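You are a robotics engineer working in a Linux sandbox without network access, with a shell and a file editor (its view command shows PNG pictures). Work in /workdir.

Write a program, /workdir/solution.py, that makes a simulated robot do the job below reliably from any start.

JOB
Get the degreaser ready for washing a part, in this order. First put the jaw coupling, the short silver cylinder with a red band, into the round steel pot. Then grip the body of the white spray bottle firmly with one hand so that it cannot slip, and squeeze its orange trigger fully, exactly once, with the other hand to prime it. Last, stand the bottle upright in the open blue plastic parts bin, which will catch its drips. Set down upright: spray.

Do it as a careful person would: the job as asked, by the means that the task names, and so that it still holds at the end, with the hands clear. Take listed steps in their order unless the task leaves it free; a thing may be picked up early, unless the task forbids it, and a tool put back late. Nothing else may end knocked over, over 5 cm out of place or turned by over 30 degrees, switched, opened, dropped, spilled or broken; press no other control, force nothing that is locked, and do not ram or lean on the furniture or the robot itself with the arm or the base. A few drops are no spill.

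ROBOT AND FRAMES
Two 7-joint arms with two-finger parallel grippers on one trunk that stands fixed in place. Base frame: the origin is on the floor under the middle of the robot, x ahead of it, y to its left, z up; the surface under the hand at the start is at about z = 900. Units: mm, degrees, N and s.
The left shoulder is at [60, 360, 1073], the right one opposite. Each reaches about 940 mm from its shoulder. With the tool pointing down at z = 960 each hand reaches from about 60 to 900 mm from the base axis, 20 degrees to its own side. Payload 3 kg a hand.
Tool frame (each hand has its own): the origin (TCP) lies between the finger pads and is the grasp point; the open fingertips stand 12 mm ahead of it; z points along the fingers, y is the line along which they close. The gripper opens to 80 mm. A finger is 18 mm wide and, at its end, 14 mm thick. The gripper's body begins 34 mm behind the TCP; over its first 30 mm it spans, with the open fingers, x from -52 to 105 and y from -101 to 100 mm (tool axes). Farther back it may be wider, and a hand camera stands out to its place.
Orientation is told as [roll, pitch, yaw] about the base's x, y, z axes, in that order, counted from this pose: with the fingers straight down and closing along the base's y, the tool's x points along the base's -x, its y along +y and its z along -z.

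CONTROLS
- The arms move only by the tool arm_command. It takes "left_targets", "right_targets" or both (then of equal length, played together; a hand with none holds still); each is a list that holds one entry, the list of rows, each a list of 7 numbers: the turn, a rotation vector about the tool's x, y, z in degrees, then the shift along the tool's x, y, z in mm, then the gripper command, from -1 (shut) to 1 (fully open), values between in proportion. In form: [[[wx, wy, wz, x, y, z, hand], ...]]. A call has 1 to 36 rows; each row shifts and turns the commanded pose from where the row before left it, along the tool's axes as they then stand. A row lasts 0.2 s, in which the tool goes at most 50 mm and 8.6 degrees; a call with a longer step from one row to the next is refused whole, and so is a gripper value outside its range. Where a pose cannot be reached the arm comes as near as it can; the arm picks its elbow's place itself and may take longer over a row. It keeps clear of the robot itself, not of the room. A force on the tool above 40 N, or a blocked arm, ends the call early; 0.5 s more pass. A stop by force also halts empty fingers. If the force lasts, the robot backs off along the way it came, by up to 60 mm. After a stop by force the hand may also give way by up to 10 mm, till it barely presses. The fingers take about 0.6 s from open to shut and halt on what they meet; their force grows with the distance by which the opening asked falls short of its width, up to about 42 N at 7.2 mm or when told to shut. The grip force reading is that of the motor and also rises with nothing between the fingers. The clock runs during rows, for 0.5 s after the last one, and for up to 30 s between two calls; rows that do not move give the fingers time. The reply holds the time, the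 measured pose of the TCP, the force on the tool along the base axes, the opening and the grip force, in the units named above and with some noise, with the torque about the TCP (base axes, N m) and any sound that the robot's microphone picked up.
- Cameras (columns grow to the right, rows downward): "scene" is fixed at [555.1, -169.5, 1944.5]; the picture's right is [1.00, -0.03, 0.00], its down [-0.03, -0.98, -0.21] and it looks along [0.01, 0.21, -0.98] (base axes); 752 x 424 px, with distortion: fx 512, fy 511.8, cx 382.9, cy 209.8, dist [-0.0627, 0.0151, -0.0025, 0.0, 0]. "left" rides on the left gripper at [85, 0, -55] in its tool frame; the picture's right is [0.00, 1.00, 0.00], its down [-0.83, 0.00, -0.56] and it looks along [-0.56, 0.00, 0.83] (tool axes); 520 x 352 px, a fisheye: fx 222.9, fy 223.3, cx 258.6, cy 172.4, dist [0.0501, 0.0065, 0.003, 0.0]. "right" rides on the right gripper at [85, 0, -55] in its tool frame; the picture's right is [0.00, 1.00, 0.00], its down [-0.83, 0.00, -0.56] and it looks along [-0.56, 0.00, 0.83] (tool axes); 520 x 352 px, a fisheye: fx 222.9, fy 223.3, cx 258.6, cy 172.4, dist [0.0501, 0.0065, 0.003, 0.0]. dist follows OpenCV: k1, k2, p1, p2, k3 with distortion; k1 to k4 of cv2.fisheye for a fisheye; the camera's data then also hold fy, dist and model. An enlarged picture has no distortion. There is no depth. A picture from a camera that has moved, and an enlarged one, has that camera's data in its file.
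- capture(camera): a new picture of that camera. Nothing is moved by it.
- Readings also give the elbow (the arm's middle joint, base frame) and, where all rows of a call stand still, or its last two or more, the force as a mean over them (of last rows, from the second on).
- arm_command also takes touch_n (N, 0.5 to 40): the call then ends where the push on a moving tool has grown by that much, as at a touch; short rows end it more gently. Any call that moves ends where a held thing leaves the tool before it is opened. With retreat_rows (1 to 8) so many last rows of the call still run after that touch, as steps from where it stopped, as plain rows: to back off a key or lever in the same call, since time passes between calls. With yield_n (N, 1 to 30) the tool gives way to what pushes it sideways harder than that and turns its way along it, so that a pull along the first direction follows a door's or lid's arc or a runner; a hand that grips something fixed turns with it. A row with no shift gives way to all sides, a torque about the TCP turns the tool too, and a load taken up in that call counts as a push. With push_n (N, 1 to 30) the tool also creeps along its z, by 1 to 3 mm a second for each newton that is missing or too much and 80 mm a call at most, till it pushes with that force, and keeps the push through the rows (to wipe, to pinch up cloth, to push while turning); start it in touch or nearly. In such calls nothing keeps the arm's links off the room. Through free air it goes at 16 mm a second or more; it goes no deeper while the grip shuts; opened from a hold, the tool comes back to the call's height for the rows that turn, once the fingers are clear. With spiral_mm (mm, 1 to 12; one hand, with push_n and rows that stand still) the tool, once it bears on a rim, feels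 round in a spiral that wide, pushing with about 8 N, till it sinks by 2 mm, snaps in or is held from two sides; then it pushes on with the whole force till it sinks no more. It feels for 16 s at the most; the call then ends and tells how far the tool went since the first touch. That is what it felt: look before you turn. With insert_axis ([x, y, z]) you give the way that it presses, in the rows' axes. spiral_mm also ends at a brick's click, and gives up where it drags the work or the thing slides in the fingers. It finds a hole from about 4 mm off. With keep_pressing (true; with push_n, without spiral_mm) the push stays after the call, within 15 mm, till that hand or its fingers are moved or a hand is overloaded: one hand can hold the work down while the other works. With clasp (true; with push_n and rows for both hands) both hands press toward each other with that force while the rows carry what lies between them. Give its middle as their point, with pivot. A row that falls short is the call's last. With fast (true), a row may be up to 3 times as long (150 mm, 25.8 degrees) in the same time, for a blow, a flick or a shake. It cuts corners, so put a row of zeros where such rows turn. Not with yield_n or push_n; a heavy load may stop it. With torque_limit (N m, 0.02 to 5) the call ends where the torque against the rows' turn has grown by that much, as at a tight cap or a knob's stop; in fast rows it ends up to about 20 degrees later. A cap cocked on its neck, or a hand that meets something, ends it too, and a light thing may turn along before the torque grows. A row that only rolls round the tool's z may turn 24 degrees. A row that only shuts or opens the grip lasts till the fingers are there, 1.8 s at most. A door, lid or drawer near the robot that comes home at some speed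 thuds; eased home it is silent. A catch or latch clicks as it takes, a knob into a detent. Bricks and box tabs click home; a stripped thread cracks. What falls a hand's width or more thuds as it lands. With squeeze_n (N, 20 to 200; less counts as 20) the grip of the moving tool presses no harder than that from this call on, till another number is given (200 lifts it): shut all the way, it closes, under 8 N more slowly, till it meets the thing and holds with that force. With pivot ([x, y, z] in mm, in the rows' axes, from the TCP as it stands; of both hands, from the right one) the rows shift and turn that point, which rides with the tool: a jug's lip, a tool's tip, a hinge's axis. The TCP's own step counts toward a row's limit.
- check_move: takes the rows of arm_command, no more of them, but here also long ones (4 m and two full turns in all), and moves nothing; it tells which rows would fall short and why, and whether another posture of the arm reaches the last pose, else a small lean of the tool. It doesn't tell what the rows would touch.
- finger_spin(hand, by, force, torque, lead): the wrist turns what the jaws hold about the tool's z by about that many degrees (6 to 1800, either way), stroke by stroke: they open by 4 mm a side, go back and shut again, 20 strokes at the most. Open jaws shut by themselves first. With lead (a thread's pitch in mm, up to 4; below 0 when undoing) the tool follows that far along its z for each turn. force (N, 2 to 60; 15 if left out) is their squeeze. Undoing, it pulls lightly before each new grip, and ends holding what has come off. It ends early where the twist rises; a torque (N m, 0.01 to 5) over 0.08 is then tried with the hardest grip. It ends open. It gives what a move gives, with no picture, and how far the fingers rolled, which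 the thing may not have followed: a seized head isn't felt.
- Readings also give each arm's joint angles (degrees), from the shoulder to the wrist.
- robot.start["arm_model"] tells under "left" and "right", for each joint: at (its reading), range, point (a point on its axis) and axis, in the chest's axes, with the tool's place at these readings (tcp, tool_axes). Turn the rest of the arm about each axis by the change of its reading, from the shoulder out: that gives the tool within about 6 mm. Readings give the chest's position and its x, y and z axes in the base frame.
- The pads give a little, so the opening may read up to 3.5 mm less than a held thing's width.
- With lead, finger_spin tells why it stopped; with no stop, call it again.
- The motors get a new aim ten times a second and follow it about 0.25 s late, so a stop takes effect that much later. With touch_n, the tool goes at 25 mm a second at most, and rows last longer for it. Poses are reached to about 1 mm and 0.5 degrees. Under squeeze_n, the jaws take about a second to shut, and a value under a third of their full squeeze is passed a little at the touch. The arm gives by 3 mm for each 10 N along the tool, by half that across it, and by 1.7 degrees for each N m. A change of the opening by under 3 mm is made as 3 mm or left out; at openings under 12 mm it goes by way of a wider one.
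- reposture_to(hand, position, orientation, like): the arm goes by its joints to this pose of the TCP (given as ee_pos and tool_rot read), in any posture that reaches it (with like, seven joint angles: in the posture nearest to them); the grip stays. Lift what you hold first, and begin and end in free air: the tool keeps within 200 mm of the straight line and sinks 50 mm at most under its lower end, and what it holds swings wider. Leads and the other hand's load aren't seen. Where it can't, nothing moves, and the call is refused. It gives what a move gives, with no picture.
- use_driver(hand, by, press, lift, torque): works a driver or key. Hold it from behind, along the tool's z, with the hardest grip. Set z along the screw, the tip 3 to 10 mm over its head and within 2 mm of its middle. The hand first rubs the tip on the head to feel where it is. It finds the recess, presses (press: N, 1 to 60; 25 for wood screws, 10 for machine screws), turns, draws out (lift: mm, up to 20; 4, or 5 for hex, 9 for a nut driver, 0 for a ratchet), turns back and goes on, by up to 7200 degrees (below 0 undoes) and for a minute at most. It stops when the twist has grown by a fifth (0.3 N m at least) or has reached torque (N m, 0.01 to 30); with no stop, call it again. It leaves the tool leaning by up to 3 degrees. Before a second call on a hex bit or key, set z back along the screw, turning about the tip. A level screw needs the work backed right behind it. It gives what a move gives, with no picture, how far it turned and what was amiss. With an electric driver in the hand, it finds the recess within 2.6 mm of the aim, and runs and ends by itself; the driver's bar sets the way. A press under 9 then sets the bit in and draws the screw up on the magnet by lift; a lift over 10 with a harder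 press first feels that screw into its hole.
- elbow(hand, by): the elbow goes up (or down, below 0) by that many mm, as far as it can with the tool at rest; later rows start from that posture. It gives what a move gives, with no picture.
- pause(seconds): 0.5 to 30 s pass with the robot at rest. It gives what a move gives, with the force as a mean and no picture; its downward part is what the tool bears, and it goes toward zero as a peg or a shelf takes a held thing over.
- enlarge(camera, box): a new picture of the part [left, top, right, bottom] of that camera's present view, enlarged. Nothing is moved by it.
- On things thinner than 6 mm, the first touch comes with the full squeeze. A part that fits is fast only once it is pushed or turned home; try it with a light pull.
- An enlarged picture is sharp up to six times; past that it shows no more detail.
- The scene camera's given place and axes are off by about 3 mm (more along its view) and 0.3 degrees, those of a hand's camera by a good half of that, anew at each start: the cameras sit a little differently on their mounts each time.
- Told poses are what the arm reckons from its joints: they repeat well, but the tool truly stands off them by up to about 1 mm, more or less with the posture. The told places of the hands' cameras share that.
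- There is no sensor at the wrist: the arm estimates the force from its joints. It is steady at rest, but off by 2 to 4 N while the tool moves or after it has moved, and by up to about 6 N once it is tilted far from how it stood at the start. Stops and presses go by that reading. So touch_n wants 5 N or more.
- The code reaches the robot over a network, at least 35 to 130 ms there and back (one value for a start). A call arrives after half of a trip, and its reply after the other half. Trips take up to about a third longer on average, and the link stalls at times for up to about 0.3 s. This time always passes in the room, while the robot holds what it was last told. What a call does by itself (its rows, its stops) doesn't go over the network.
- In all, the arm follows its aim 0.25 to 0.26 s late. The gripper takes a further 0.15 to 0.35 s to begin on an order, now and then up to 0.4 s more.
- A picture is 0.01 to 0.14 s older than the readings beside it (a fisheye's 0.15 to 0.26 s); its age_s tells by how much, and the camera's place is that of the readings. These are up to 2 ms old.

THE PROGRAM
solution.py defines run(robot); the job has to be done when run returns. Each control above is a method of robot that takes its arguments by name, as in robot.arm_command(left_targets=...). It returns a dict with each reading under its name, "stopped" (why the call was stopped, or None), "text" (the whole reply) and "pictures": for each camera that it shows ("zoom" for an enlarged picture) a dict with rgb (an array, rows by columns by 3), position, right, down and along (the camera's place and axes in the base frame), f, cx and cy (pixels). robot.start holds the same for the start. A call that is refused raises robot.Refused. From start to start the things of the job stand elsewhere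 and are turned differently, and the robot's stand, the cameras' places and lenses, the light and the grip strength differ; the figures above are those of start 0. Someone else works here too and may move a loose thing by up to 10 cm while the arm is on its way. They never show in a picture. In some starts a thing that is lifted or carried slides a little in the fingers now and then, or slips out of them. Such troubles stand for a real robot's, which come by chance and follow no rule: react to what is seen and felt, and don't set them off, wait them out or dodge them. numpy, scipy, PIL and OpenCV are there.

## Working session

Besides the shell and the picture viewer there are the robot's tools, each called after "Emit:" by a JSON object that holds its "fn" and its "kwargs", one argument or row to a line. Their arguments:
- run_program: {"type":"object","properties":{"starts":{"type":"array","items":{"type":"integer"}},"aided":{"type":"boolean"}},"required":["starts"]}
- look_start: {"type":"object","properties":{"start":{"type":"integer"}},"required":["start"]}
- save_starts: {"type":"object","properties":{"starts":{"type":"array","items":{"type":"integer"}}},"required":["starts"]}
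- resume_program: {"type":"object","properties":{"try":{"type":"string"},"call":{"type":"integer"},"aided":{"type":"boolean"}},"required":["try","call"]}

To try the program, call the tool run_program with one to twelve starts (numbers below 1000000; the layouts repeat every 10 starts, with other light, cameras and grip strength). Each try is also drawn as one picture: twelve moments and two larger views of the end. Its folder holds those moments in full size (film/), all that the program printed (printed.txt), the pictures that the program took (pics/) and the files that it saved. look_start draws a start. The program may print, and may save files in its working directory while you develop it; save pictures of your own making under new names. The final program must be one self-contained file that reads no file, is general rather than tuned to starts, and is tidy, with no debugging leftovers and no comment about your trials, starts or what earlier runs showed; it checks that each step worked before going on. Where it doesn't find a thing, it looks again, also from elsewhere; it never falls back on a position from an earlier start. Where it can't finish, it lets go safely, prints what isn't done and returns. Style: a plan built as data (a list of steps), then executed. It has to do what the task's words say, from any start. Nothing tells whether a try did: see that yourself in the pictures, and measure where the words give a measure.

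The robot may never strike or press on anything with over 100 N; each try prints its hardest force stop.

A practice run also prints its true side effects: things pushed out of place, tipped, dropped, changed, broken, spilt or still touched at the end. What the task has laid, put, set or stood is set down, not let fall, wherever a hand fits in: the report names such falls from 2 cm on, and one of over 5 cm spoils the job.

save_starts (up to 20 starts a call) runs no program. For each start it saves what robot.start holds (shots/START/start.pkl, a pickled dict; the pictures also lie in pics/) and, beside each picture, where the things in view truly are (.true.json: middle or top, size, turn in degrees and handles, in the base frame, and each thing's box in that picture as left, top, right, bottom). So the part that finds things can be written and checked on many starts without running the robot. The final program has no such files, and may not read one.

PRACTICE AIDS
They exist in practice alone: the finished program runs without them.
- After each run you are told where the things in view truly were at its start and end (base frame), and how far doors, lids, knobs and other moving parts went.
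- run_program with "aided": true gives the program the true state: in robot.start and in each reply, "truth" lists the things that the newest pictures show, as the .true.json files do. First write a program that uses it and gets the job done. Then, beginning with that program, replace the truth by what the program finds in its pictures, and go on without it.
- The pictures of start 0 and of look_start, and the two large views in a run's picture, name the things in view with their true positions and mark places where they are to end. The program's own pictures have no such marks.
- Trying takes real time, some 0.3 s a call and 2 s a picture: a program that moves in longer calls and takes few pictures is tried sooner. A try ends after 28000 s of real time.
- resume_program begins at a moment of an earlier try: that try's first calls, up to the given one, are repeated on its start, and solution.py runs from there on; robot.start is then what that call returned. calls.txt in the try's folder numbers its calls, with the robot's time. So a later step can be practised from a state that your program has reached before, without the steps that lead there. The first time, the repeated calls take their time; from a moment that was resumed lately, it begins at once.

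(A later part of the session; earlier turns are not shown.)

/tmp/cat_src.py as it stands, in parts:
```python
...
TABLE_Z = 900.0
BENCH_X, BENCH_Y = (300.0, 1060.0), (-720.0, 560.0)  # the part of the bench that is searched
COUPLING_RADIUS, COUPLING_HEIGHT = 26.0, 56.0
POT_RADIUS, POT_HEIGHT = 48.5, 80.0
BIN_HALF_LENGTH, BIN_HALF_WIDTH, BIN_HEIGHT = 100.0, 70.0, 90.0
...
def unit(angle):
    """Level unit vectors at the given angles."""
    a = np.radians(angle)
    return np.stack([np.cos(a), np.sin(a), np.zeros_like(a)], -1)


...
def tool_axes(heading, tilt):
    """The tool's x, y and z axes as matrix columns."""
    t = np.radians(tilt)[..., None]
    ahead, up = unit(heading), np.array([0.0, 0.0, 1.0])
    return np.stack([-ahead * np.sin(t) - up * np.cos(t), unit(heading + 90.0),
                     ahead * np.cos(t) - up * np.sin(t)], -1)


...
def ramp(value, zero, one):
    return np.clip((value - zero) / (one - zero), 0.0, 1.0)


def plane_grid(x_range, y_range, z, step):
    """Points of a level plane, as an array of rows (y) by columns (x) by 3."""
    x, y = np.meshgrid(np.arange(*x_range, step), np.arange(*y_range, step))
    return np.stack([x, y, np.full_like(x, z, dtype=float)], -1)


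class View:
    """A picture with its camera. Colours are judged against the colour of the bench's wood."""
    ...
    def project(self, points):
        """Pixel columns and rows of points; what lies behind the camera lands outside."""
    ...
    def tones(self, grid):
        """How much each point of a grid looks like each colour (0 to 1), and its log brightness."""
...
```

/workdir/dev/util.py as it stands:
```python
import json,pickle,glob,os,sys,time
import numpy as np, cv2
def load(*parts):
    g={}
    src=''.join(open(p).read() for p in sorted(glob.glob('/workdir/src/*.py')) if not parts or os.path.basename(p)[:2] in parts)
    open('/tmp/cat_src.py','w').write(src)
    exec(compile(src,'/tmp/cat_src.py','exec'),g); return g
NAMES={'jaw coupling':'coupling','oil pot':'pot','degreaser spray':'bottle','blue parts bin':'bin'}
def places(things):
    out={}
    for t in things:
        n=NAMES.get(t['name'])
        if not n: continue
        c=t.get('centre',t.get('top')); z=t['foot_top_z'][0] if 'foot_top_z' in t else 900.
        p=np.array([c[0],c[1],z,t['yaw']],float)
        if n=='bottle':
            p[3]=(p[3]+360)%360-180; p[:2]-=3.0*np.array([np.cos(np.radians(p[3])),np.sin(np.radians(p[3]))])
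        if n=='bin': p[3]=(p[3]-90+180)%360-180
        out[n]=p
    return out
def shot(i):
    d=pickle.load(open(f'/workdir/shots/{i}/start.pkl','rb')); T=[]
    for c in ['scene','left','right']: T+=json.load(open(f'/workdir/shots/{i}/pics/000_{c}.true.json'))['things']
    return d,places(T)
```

```bash
cd /workdir; cat > src/20_arm.py <<'E'
# --------------------------------------------------------------------------------------------
# Foreseeing what a move of an arm does
# --------------------------------------------------------------------------------------------

MIN_GAP = 10.0  # least room that a planned move leaves round the arm
CLUTTER_HEIGHT = 45.0  # allowed for whatever else lies on the bench

# Upright blocks with round corners: (u of the middle, half length, half width, rounding, foot, top)
BLOCKS = {
    "coupling": [(0, 0, 0, COUPLING_RADIUS, 0, COUPLING_HEIGHT)],
    "pot": [(0, 0, 0, POT_RADIUS, 0, POT_HEIGHT)],
    "bin": [(0, BIN_HALF_LENGTH, BIN_HALF_WIDTH, 0, 0, BIN_HEIGHT)],
    "bottle": [(0, 27, 3, 26, 0, 125), (0, 20, 0, 22, 125, 165), (0, 3, 0, 19, 165, 226),
               (9, 49, 12, 0, 226, 270), (39, 9, 7, 0, 200, 226)],
}

# Balls (x, y, z, radius) that cover the hand and the last link, in the tool's axes
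HAND_BALLS = np.array(
    [(0, y, z, 24) for y in (-82, -50, -17, 17, 50, 82) for z in (-55, -93)]
    + [(0, side * 47, 2, 12) for side in (-1, 1)] + [(0, side * 58, -20, 13) for side in (-1, 1)]
    + [(-40, 0, -64, 25), (91, 0, -67, 22), (50, 0, -84, 20), (0, 68, -132, 30), (0, -65, -112, 18),
       (0, 0, -135, 46), (0, 0, -175, 48), (0, 0, -215, 52), (0, 0, -255, 48)], float)
COUPLING_BALLS = np.array([(0, 0, 30, 34)], float)
# Balls that cover the bottle, in its own frame
BOTTLE_BALLS = np.array([(u, 0, z, 33) for u in (-24, 24) for z in (29, 85)]
                        + [(0, 0, 145, 35), (-15, 0, 248, 30), (32, 0, 245, 32)], float)


def thing_gap(name, place, points):
    """Distance from points to a thing."""
    offset = points - place[..., :3]
    u = abs((offset * unit(place[..., 3])).sum(-1)[..., None] - [b[0] for b in BLOCKS[name]])
    v = abs((offset * unit(place[..., 3] + 90.0)).sum(-1))[..., None]
    _, length, width, rounding, foot, top = np.array(BLOCKS[name], float).T
    level = np.hypot(np.maximum(u - length, 0), np.maximum(v - width, 0)) - rounding
    upright = np.maximum(foot - offset[..., 2:], offset[..., 2:] - top)
    return np.hypot(np.maximum(level, 0), np.maximum(upright, 0)).min(-1)


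class Bench:
    """What a move has to keep clear of: the bench, the things, the clutter and the other arm."""

    CELL = 5.0

    def __init__(self, things, room, arm_balls=None):
        self.things, self.room, self.arm_balls = things, room, arm_balls

    @classmethod
    def mapped(cls, things, views):
        """Clutter is assumed wherever no view shows bare wood and no known thing stands."""
        grid = plane_grid(BENCH_X, BENCH_Y, TABLE_Z, cls.CELL)
        bare = np.max([view.tones(grid)["wood"] for view in views], 0) > 0.5
        for name, place in things.items():
            bare |= thing_gap(name, place, grid) < 22.0
        clutter = cv2.morphologyEx((~bare).astype(np.uint8), cv2.MORPH_OPEN, np.ones((2, 2)))
        return cls(things, cls.CELL * cv2.distanceTransform(1 - clutter, cv2.DIST_L2, 5))

    def without(self, *names):
        return Bench({n: p for n, p in self.things.items() if n not in names},
                     self.room, self.arm_balls)

    def with_thing(self, name, place):
        return Bench({**self.things, name: place}, self.room, self.arm_balls)

    def with_arm(self, balls):
        return Bench(self.things, self.room, balls)

    def clutter_room(self, points):
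        """Level distance to the nearest clutter; none is left outside the map."""
        column = np.round((points[..., 0] - BENCH_X[0]) / self.CELL).astype(int)
        row = np.round((points[..., 1] - BENCH_Y[0]) / self.CELL).astype(int)
        rows, columns = self.room.shape
        inside = (row >= 0) & (row < rows) & (column >= 0) & (column < columns)
        return self.room[row.clip(0, rows - 1), column.clip(0, columns - 1)] * inside

    def floor_room(self, points):
        """Level distance from points on the bench to the nearest thing of any kind."""
        return np.min([self.clutter_room(points)]
                      + [thing_gap(name, place, points) for name, place in self.things.items()], 0)

    def gap(self, balls, table=True):
        """The least room round each set of balls (sets by balls by 4)."""
        points, height = balls[..., :3], balls[..., 2] - TABLE_Z
        gap = np.hypot(self.clutter_room(points), np.maximum(height - CLUTTER_HEIGHT, 0))
        if table:
            gap = np.minimum(gap, height)
        for name, place in self.things.items():
            gap = np.minimum(gap, thing_gap(name, place, points))
        if self.arm_balls is not None:
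            other = self.arm_balls[:, :3]
            squared = (points ** 2).sum(-1)[..., None] + (other ** 2).sum(-1) - 2 * points @ other.T
            gap = np.minimum(gap, (np.sqrt(abs(squared)) - self.arm_balls[:, 3]).min(-1))
        return (gap - balls[..., 3]).min(-1)


class Arm:
    """An arm's kinematics, for many moves at once. The arm takes the least joint motion."""

    def __init__(self, model, chest_position, chest_axes):
        chest = np.array(chest_axes, float)
        self.rest = np.radians(model["at"])
        self.limits = np.radians(model["range"]).T
        self.points = np.array(model["point"]) @ chest + chest_position
        self.axes = np.array(model["axis"]) @ chest
        self.axes /= np.linalg.norm(self.axes, axis=1, keepdims=True)
        self.crosses = [np.cross(np.eye(3), axis) for axis in self.axes]
        self.tcp = np.array(model["tcp"]) @ chest + chest_position
        self.tool = Rotation.from_matrix((np.array(model["tool_axes"]) @ chest).T).as_matrix()
        self.shoulder = self.points[1]

    def forward(self, joints):
        """The TCP, the tool's axes, and each joint's point and axis."""
        turn, shift = np.tile(np.eye(3), (len(joints), 1, 1)), np.zeros((len(joints), 3))
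        points, axes = [], []
        for i, cross in enumerate(self.crosses):
            points.append(turn @ self.points[i] + shift)
            axes.append(turn @ self.axes[i])
            angle = (joints[:, i] - self.rest[i])[:, None, None]
            turn = turn @ (np.eye(3) + np.sin(angle) * cross + (1 - np.cos(angle)) * (cross @ cross))
            shift = points[-1] - turn @ self.points[i]
        return turn @ self.tcp + shift, turn @ self.tool, np.stack(points, 1), np.stack(axes, 1)

    @staticmethod
    def _on_tool(balls, tcp, tool):
        centres = balls[:, :3] @ tool.transpose(0, 2, 1) + tcp[:, None]
        return np.dstack([centres, np.broadcast_to(balls[:, 3], centres.shape[:2])])

    def _cover(self, tcp, tool, points, axes):
        upper, elbow, wrist, side = points[:, 2], points[:, 3], points[:, 4], axes[:, 5]
        back = axes[:, 4] * np.sign(((elbow - wrist) * axes[:, 4]).sum(-1))[:, None]
        flange = tcp - 207.0 * tool[..., 2]
        links = [(upper, 75), (elbow, 80), (wrist + 330 * back, 65), (wrist + 260 * back, 60),
                 (wrist + 195 * back + 45 * side, 55), (wrist + 130 * back + 75 * side, 42),
                 (wrist + 65 * back + 80 * side, 45), (wrist + 75 * side, 58), (wrist, 60),
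                 ((wrist + flange) / 2, 55)]
        links = np.stack([np.column_stack([c, np.full(len(c), r)]) for c, r in links], 1)
        return np.concatenate([links, self._on_tool(HAND_BALLS, tcp, tool)], 1)

    def balls(self, joints):
        """Balls that cover the arm in one posture."""
        return self._cover(*self.forward(joints[None]))[0]

    def trace(self, joints, start, goal, bench=None, load=None):
        """Follow straight moves. Gives the joints at their ends and a cost, infinite if they fail."""
        start, goal = np.broadcast_arrays(np.atleast_2d(start), np.atleast_2d(goal))
        joints = np.array(np.broadcast_to(joints, (len(goal), 7)))
        span = np.maximum(np.linalg.norm((goal - start)[:, :3], axis=1),
                          4.0 * abs(goal - start)[:, 3:].max(1))
        steps = int(np.clip(span.max(initial=0.0) / 25.0, 3, 22))
        cost = span / 300.0
        state = self.forward(joints)
        for share in np.append(np.arange(1, steps + 1) / steps, 1.0):
            aim = start + share * (goal - start)
            tcp, tool, points, axes = state
            twist = np.cross(tool, tool_axes(aim[:, 3], aim[:, 4]), axis=1).sum(2) / 2
            error = np.hstack([(aim[:, :3] - tcp) / 1000.0, twist])
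            jacobian = np.dstack([np.cross(axes, tcp[:, None] - points) / 1000.0, axes])
            square = jacobian.transpose(0, 2, 1) @ jacobian + 1e-5 * np.eye(6)
            change = (jacobian @ np.linalg.solve(square, error[..., None]))[..., 0]
            joints += change.clip(-0.5, 0.5)
            state = self.forward(joints)
            cost += 0.15 * abs(change).sum(1) + self._strain(joints) / steps
            cost[abs(change).max(1) > 0.1 + 0.012 * span / steps] = np.inf
            if bench is not None:
                gap = bench.gap(self._cover(*state))
                if load is not None:
                    gap = np.minimum(gap, bench.gap(self._on_tool(load, *state[:2]), table=False))
                cost += np.where(gap < MIN_GAP, np.inf, 4 * ramp(gap, 50.0, MIN_GAP) ** 2 / steps)
        cost[np.linalg.norm(state[0] - goal[:, :3], axis=1) > 3.0] = np.inf
        return joints, cost

    def _strain(self, joints):
        """A cost for postures near a joint's end or near full stretch."""
        slack = np.degrees(np.minimum(joints - self.limits[0], self.limits[1] - joints))
        slack[:, 3] = np.minimum(slack[:, 3], np.degrees(joints[:, 3]) - 32.0)
        return np.where(slack.min(1) < 6.0, np.inf, 2 * (ramp(slack, 30.0, 6.0) ** 2).sum(1))

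    def route(self, joints, start, goal, bench, load=None, then=(), level=False):
        """A clear way to a pose, after which the moves `then` (pose, bench, load) work as well.

        Gives the waypoints and the joints after the last move, or None. A `level` way keeps the
        tilt and the height, as for an upright load.
        """
        random = np.random.default_rng(0)
        for count in (60, 400):
            shares = np.stack([random.uniform(0, 0.5, count), random.uniform(0.5, 1, count)])
            detours = random.uniform([-220, -220, 0, -30, -10], [120, 220, 260, 30, 40],
                                     (2, count, 5)) * random.uniform(0, 1, (count, 1))
            shares[:, :8] = [[1 / 3] + [0] * 7, [2 / 3] + [1] * 7]
            detours[:, :8] = 0.0
            ways = start + shares[..., None] * (goal - start) + detours
            ways[:, 1:8, 2] = np.maximum(ways[:, 1:8, 2], TABLE_Z + np.linspace(160, 460, 7))
            ways[..., 4] = np.minimum(ways[..., 4], 90.0)
            if level:
                ways[..., 2], ways[..., 4] = max(start[2], goal[2]), goal[4]
            moves = [(ways[0], bench, load), (ways[1], bench, load), (goal, bench, load), *then]
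            ends, total, at = joints, 0.0, np.tile(start, (count, 1))
            for pose, obstacles, held in moves:
                ends, cost = self.trace(ends, at, pose, obstacles, held)
                total, at = total + cost, np.broadcast_to(pose, at.shape)
            best = int(np.argmin(total))
            if np.isfinite(total[best]):
                return ([goal] if best == 0 else [*ways[:, best], goal]), ends[best]
        return None


E
cat > dev/t_balls.py <<'E'
import sys; sys.path.insert(0,'dev')
from util import *
g=load('00','10','20'); globals().update(g)
ims=[]
for i in (0,1,16,17):
    d,T=shot(i); v=View(d['pictures']['scene']); im=cv2.resize(d['pictures']['scene']['rgb'],None,fx=1.3,fy=1.3)
    for h in('left','right'):
        a=Arm(d['arm_model'][h],d['chest position'],d['chest axes'])
        for b in a.balls(np.radians(d[h+'_joint angles'])):
            u=v.project(b[None,:3])[0]; u2=v.project(b[None,:3]+b[3]*v.axes[0])[0]
            if u[0]>-99: cv2.circle(im,tuple((u*1.3).astype(int)),int(1.3*np.linalg.norm(u2-u)),(255,0,0),1)
    ims.append(im)
cv2.imwrite('/tmp/v.png',np.vstack([np.hstack(ims[:2]),np.hstack(ims[2:])])[...,::-1])
ims=[]
for i in (0,1,7,8):
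    d,T=shot(i); b=Bench.mapped(T,[View(p) for p in d['pictures'].values()]); ims.append(cv2.resize(np.clip(b.room*3,0,255).astype(np.uint8)[::-1],None,fx=3,fy=3,interpolation=0))
cv2.imwrite('/tmp/v2.png',np.hstack(ims))
E
python3 dev/t_balls.py
```

```text
(no output)
```

View /tmp/v.png

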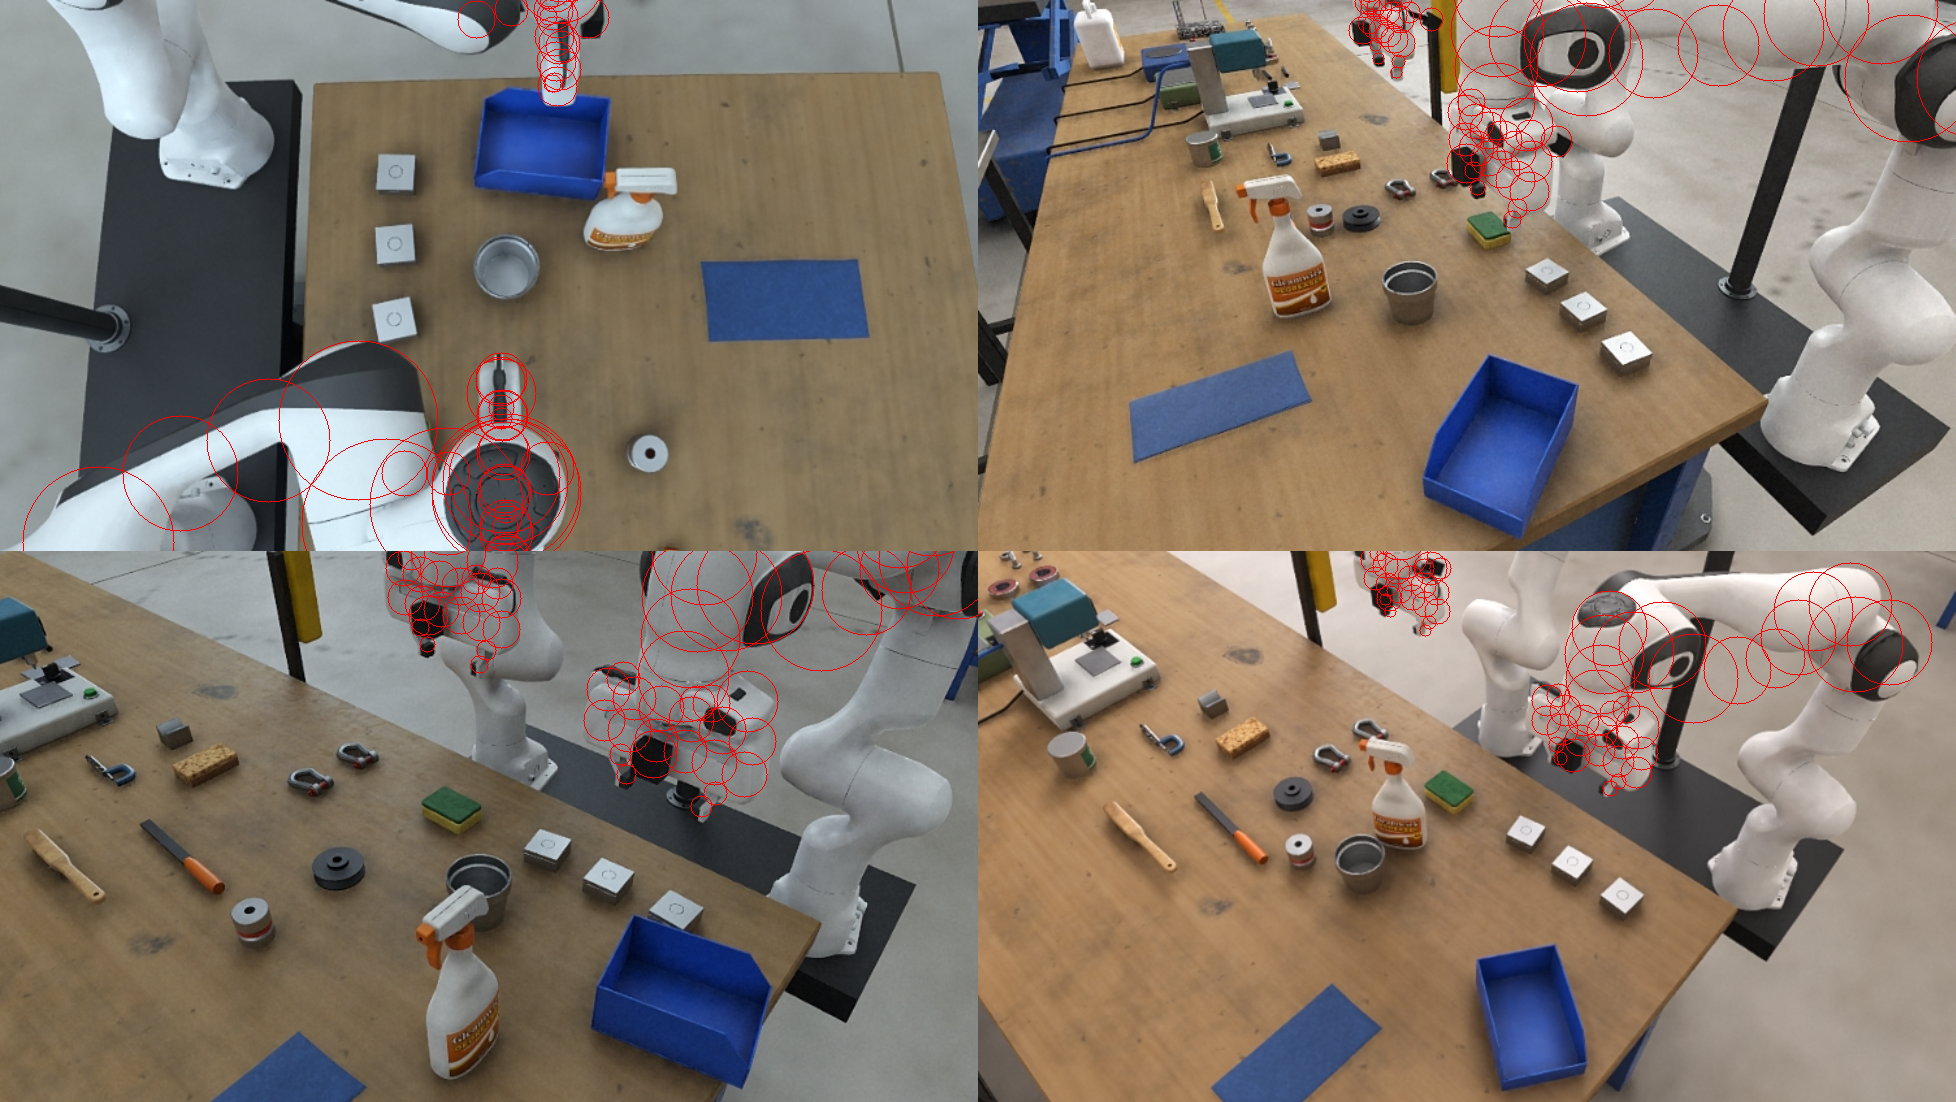

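View /tmp/v2.png

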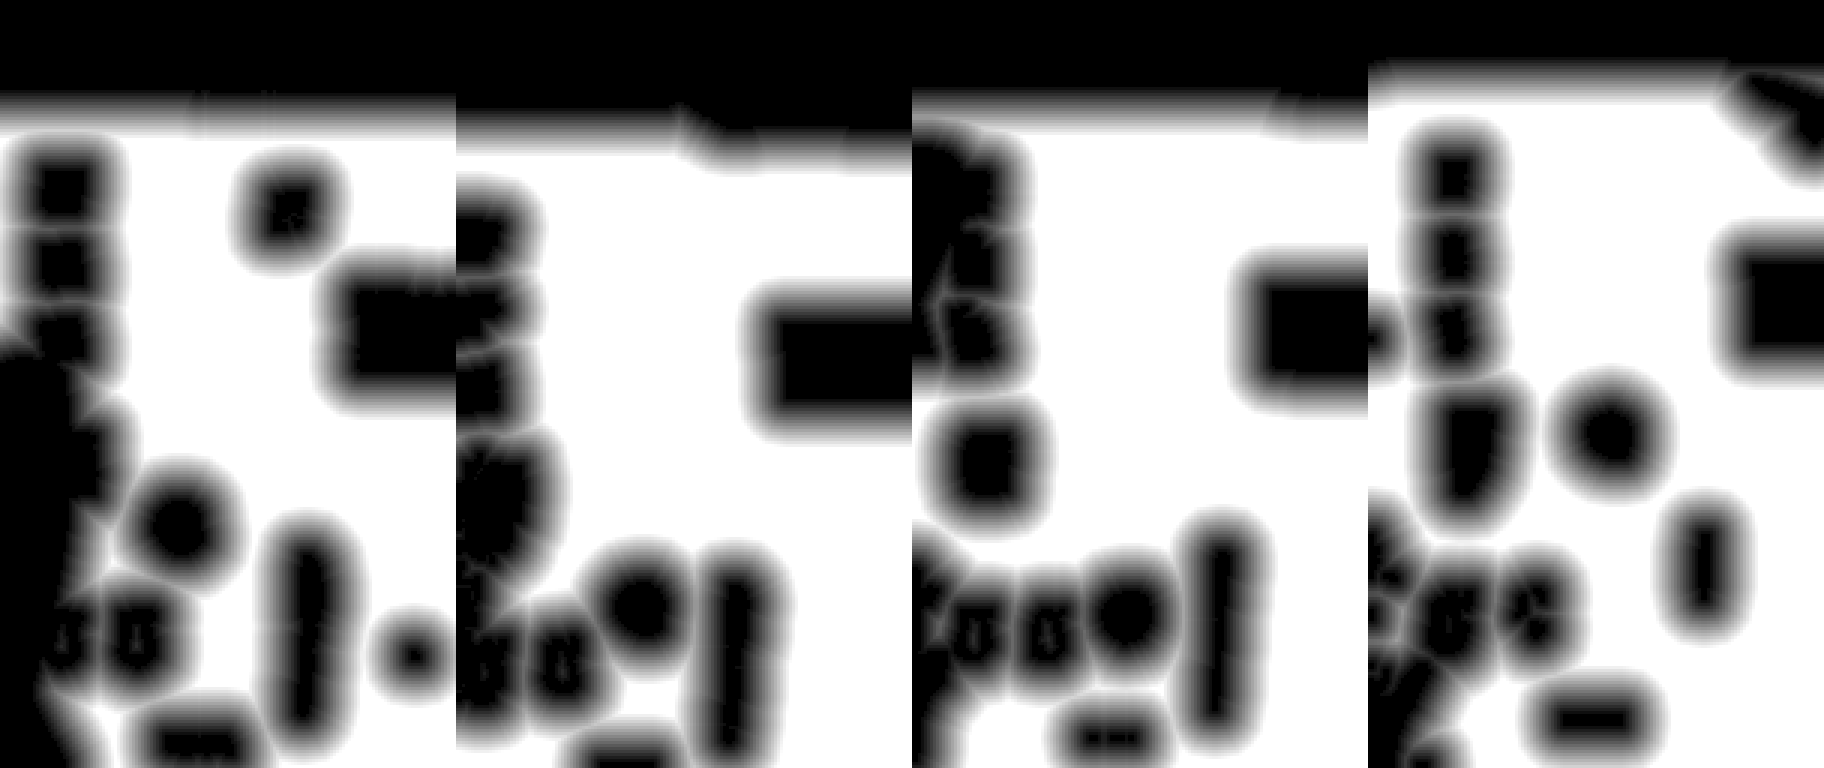

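```bash
cd /workdir; ls -la . src dev runs shots | head -120; cat src/00_head.py
```

```text
.:
total 44
drwxr-xr-x  8 agent agent 4096 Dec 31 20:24 .
drwxr-xr-x 22 root  root  4096 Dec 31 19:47 ..
drwxr-xr-x  2 agent agent 4096 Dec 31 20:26 dev
-rw-r--r--  1 agent agent 1078 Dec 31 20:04 lst.py
drwxr-xr-x  2 agent agent 4096 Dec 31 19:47 pics
drwxr-xr-x  6 agent agent 4096 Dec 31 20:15 runs
drwxr-xr-x 22 agent agent 4096 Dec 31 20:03 shots
-rw-r--r--  1 agent agent 6543 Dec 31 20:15 solution.py
drwxr-xr-x  2 agent agent 4096 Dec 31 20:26 src
drwxr-xr-x  3 agent agent 4096 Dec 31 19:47 start0

dev:
total 56
drwxr-xr-x 2 agent agent 4096 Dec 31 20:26 .
drwxr-xr-x 8 agent agent 4096 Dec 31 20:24 ..
-rw-r--r-- 1 agent agent 1695 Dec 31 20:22 col.py
-rw-r--r-- 1 agent agent 1076 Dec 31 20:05 e1.py
-rw-r--r-- 1 agent agent 1496 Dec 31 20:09 e2.py
-rw-r--r-- 1 agent agent 3854 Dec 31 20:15 e3.py
-rw-r--r-- 1 agent agent 1912 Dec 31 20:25 grips.py
-rw-r--r-- 1 agent agent 2958 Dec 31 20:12 kin0.py
-rw-r--r-- 1 agent agent 2689 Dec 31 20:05 lib0.py
-rw-r--r-- 1 agent agent 1514 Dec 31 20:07 rect.py
-rw-r--r-- 1 agent agent 1062 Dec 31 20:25 show.py
-rw-r--r-- 1 agent agent  948 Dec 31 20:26 t_balls.py
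-rw-r--r-- 1 agent agent  517 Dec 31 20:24 t_coarse.py
-rw-r--r-- 1 agent agent 1102 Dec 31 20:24 util.py

runs:
total 24
drwxr-xr-x 6 agent agent 4096 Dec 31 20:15 .
drwxr-xr-x 8 agent agent 4096 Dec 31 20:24 ..
drwxr-xr-x 3 agent agent 4096 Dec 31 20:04 002_start3
drwxr-xr-x 4 agent agent 4096 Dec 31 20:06 003_start0
drwxr-xr-x 4 agent agent 4096 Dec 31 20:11 004_start0
drwxr-xr-x 4 agent agent 4096 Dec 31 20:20 005_start9

shots:
total 88
drwxr-xr-x 22 agent agent 4096 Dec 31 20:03 .
drwxr-xr-x  8 agent agent 4096 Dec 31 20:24 ..
drwxr-xr-x  3 agent agent 4096 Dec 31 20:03 0
drwxr-xr-x  3 agent agent 4096 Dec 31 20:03 1
drwxr-xr-x  3 agent agent 4096 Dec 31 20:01 10
drwxr-xr-x  3 agent agent 4096 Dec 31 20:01 11
drwxr-xr-x  3 agent agent 4096 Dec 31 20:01 12
drwxr-xr-x  3 agent agent 4096 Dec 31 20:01 13
drwxr-xr-x  3 agent agent 4096 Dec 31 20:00 14
drwxr-xr-x  3 agent agent 4096 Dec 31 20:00 15
drwxr-xr-x  3 agent agent 4096 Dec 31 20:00 16
drwxr-xr-x  3 agent agent 4096 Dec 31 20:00 17
drwxr-xr-x  3 agent agent 4096 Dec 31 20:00 18
drwxr-xr-x  3 agent agent 4096 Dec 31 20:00 19
drwxr-xr-x  3 agent agent 4096 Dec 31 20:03 2
drwxr-xr-x  3 agent agent 4096 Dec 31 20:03 3
drwxr-xr-x  3 agent agent 4096 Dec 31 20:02 4
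drwxr-xr-x  3 agent agent 4096 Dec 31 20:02 5
drwxr-xr-x  3 agent agent 4096 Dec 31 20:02 6
drwxr-xr-x  3 agent agent 4096 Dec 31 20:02 7
drwxr-xr-x  3 agent agent 4096 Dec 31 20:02 8
drwxr-xr-x  3 agent agent 4096 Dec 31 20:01 9

src:
total 40
drwxr-xr-x 2 agent agent  4096 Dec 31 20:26 .
drwxr-xr-x 8 agent agent  4096 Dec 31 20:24 ..
-rw-r--r-- 1 agent agent  2593 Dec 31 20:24 00_head.py
-rw-r--r-- 1 agent agent 14513 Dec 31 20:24 10_vision.py
-rw-r--r-- 1 agent agent 11298 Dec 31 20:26 20_arm.py
"""Get the degreaser ready for washing a part.

The jaw coupling goes into the steel pot; one hand grips the spray bottle's body while the other
squeezes its trigger once; then the bottle is stood in the blue bin.

Units are mm, degrees and N, in the robot's base frame.
A hand pose is (x, y, z, heading, tilt): the fingers point along `heading`, `tilt` below level,
close along a level line, and the hand's camera hangs on the lower side.
A thing's place is (x, y, z of its foot, yaw); the bottle's yaw is the way its nozzle points.
"""
from collections import namedtuple

import cv2
import numpy as np
from scipy.spatial.transform import Rotation

# --------------------------------------------------------------------------------------------
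# The bench and the things on it
# --------------------------------------------------------------------------------------------

TABLE_Z = 900.0
BENCH_X, BENCH_Y = (300.0, 1060.0), (-720.0, 560.0)  # the part of the bench that is searched

COUPLING_RADIUS, COUPLING_HEIGHT = 26.0, 56.0
POT_RADIUS, POT_HEIGHT = 48.5, 80.0
BIN_HALF_LENGTH, BIN_HALF_WIDTH, BIN_HEIGHT = 100.0, 70.0, 90.0
FLOOR = 4.0  # thickness of the pot's and the bin's floor


def unit(angle):
    """Level unit vectors at the given angles."""
    a = np.radians(angle)
    return np.stack([np.cos(a), np.sin(a), np.zeros_like(a)], -1)


def wrap(angle):
    return (angle + 180.0) % 360.0 - 180.0


def apart(a, b):
    """Level distance between places."""
    return np.linalg.norm(np.asarray(a)[..., :2] - np.asarray(b)[..., :2], axis=-1)


def placed(points, place):
    """Points given in a thing's own frame, in the base frame."""
    return points @ np.array([unit(place[3]), unit(place[3] + 90.0), [0, 0, 1]]) + place[:3]


def tool_axes(heading, tilt):
    """The tool's x, y and z axes as matrix columns."""
    t = np.radians(tilt)[..., None]
    ahead, up = unit(heading), np.array([0.0, 0.0, 1.0])
    return np.stack([-ahead * np.sin(t) - up * np.cos(t), unit(heading + 90.0),
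                     ahead * np.cos(t) - up * np.sin(t)], -1)


def poses(xyz, heading, tilt):
    """Hand poses from positions and angles that broadcast against each other."""
    xyz = np.asarray(xyz, float)
    return np.stack(np.broadcast_arrays(xyz[..., 0], xyz[..., 1], xyz[..., 2], heading, tilt), -1)


def raised(pose, by):
    return pose + np.array([0.0, 0.0, by, 0.0, 0.0])


def backed(pose, by):
    """The pose drawn back along its fingers."""
    xyz = pose[..., :3] - by * tool_axes(pose[..., 3], pose[..., 4])[..., 2]
    return poses(xyz, pose[..., 3], pose[..., 4])
```

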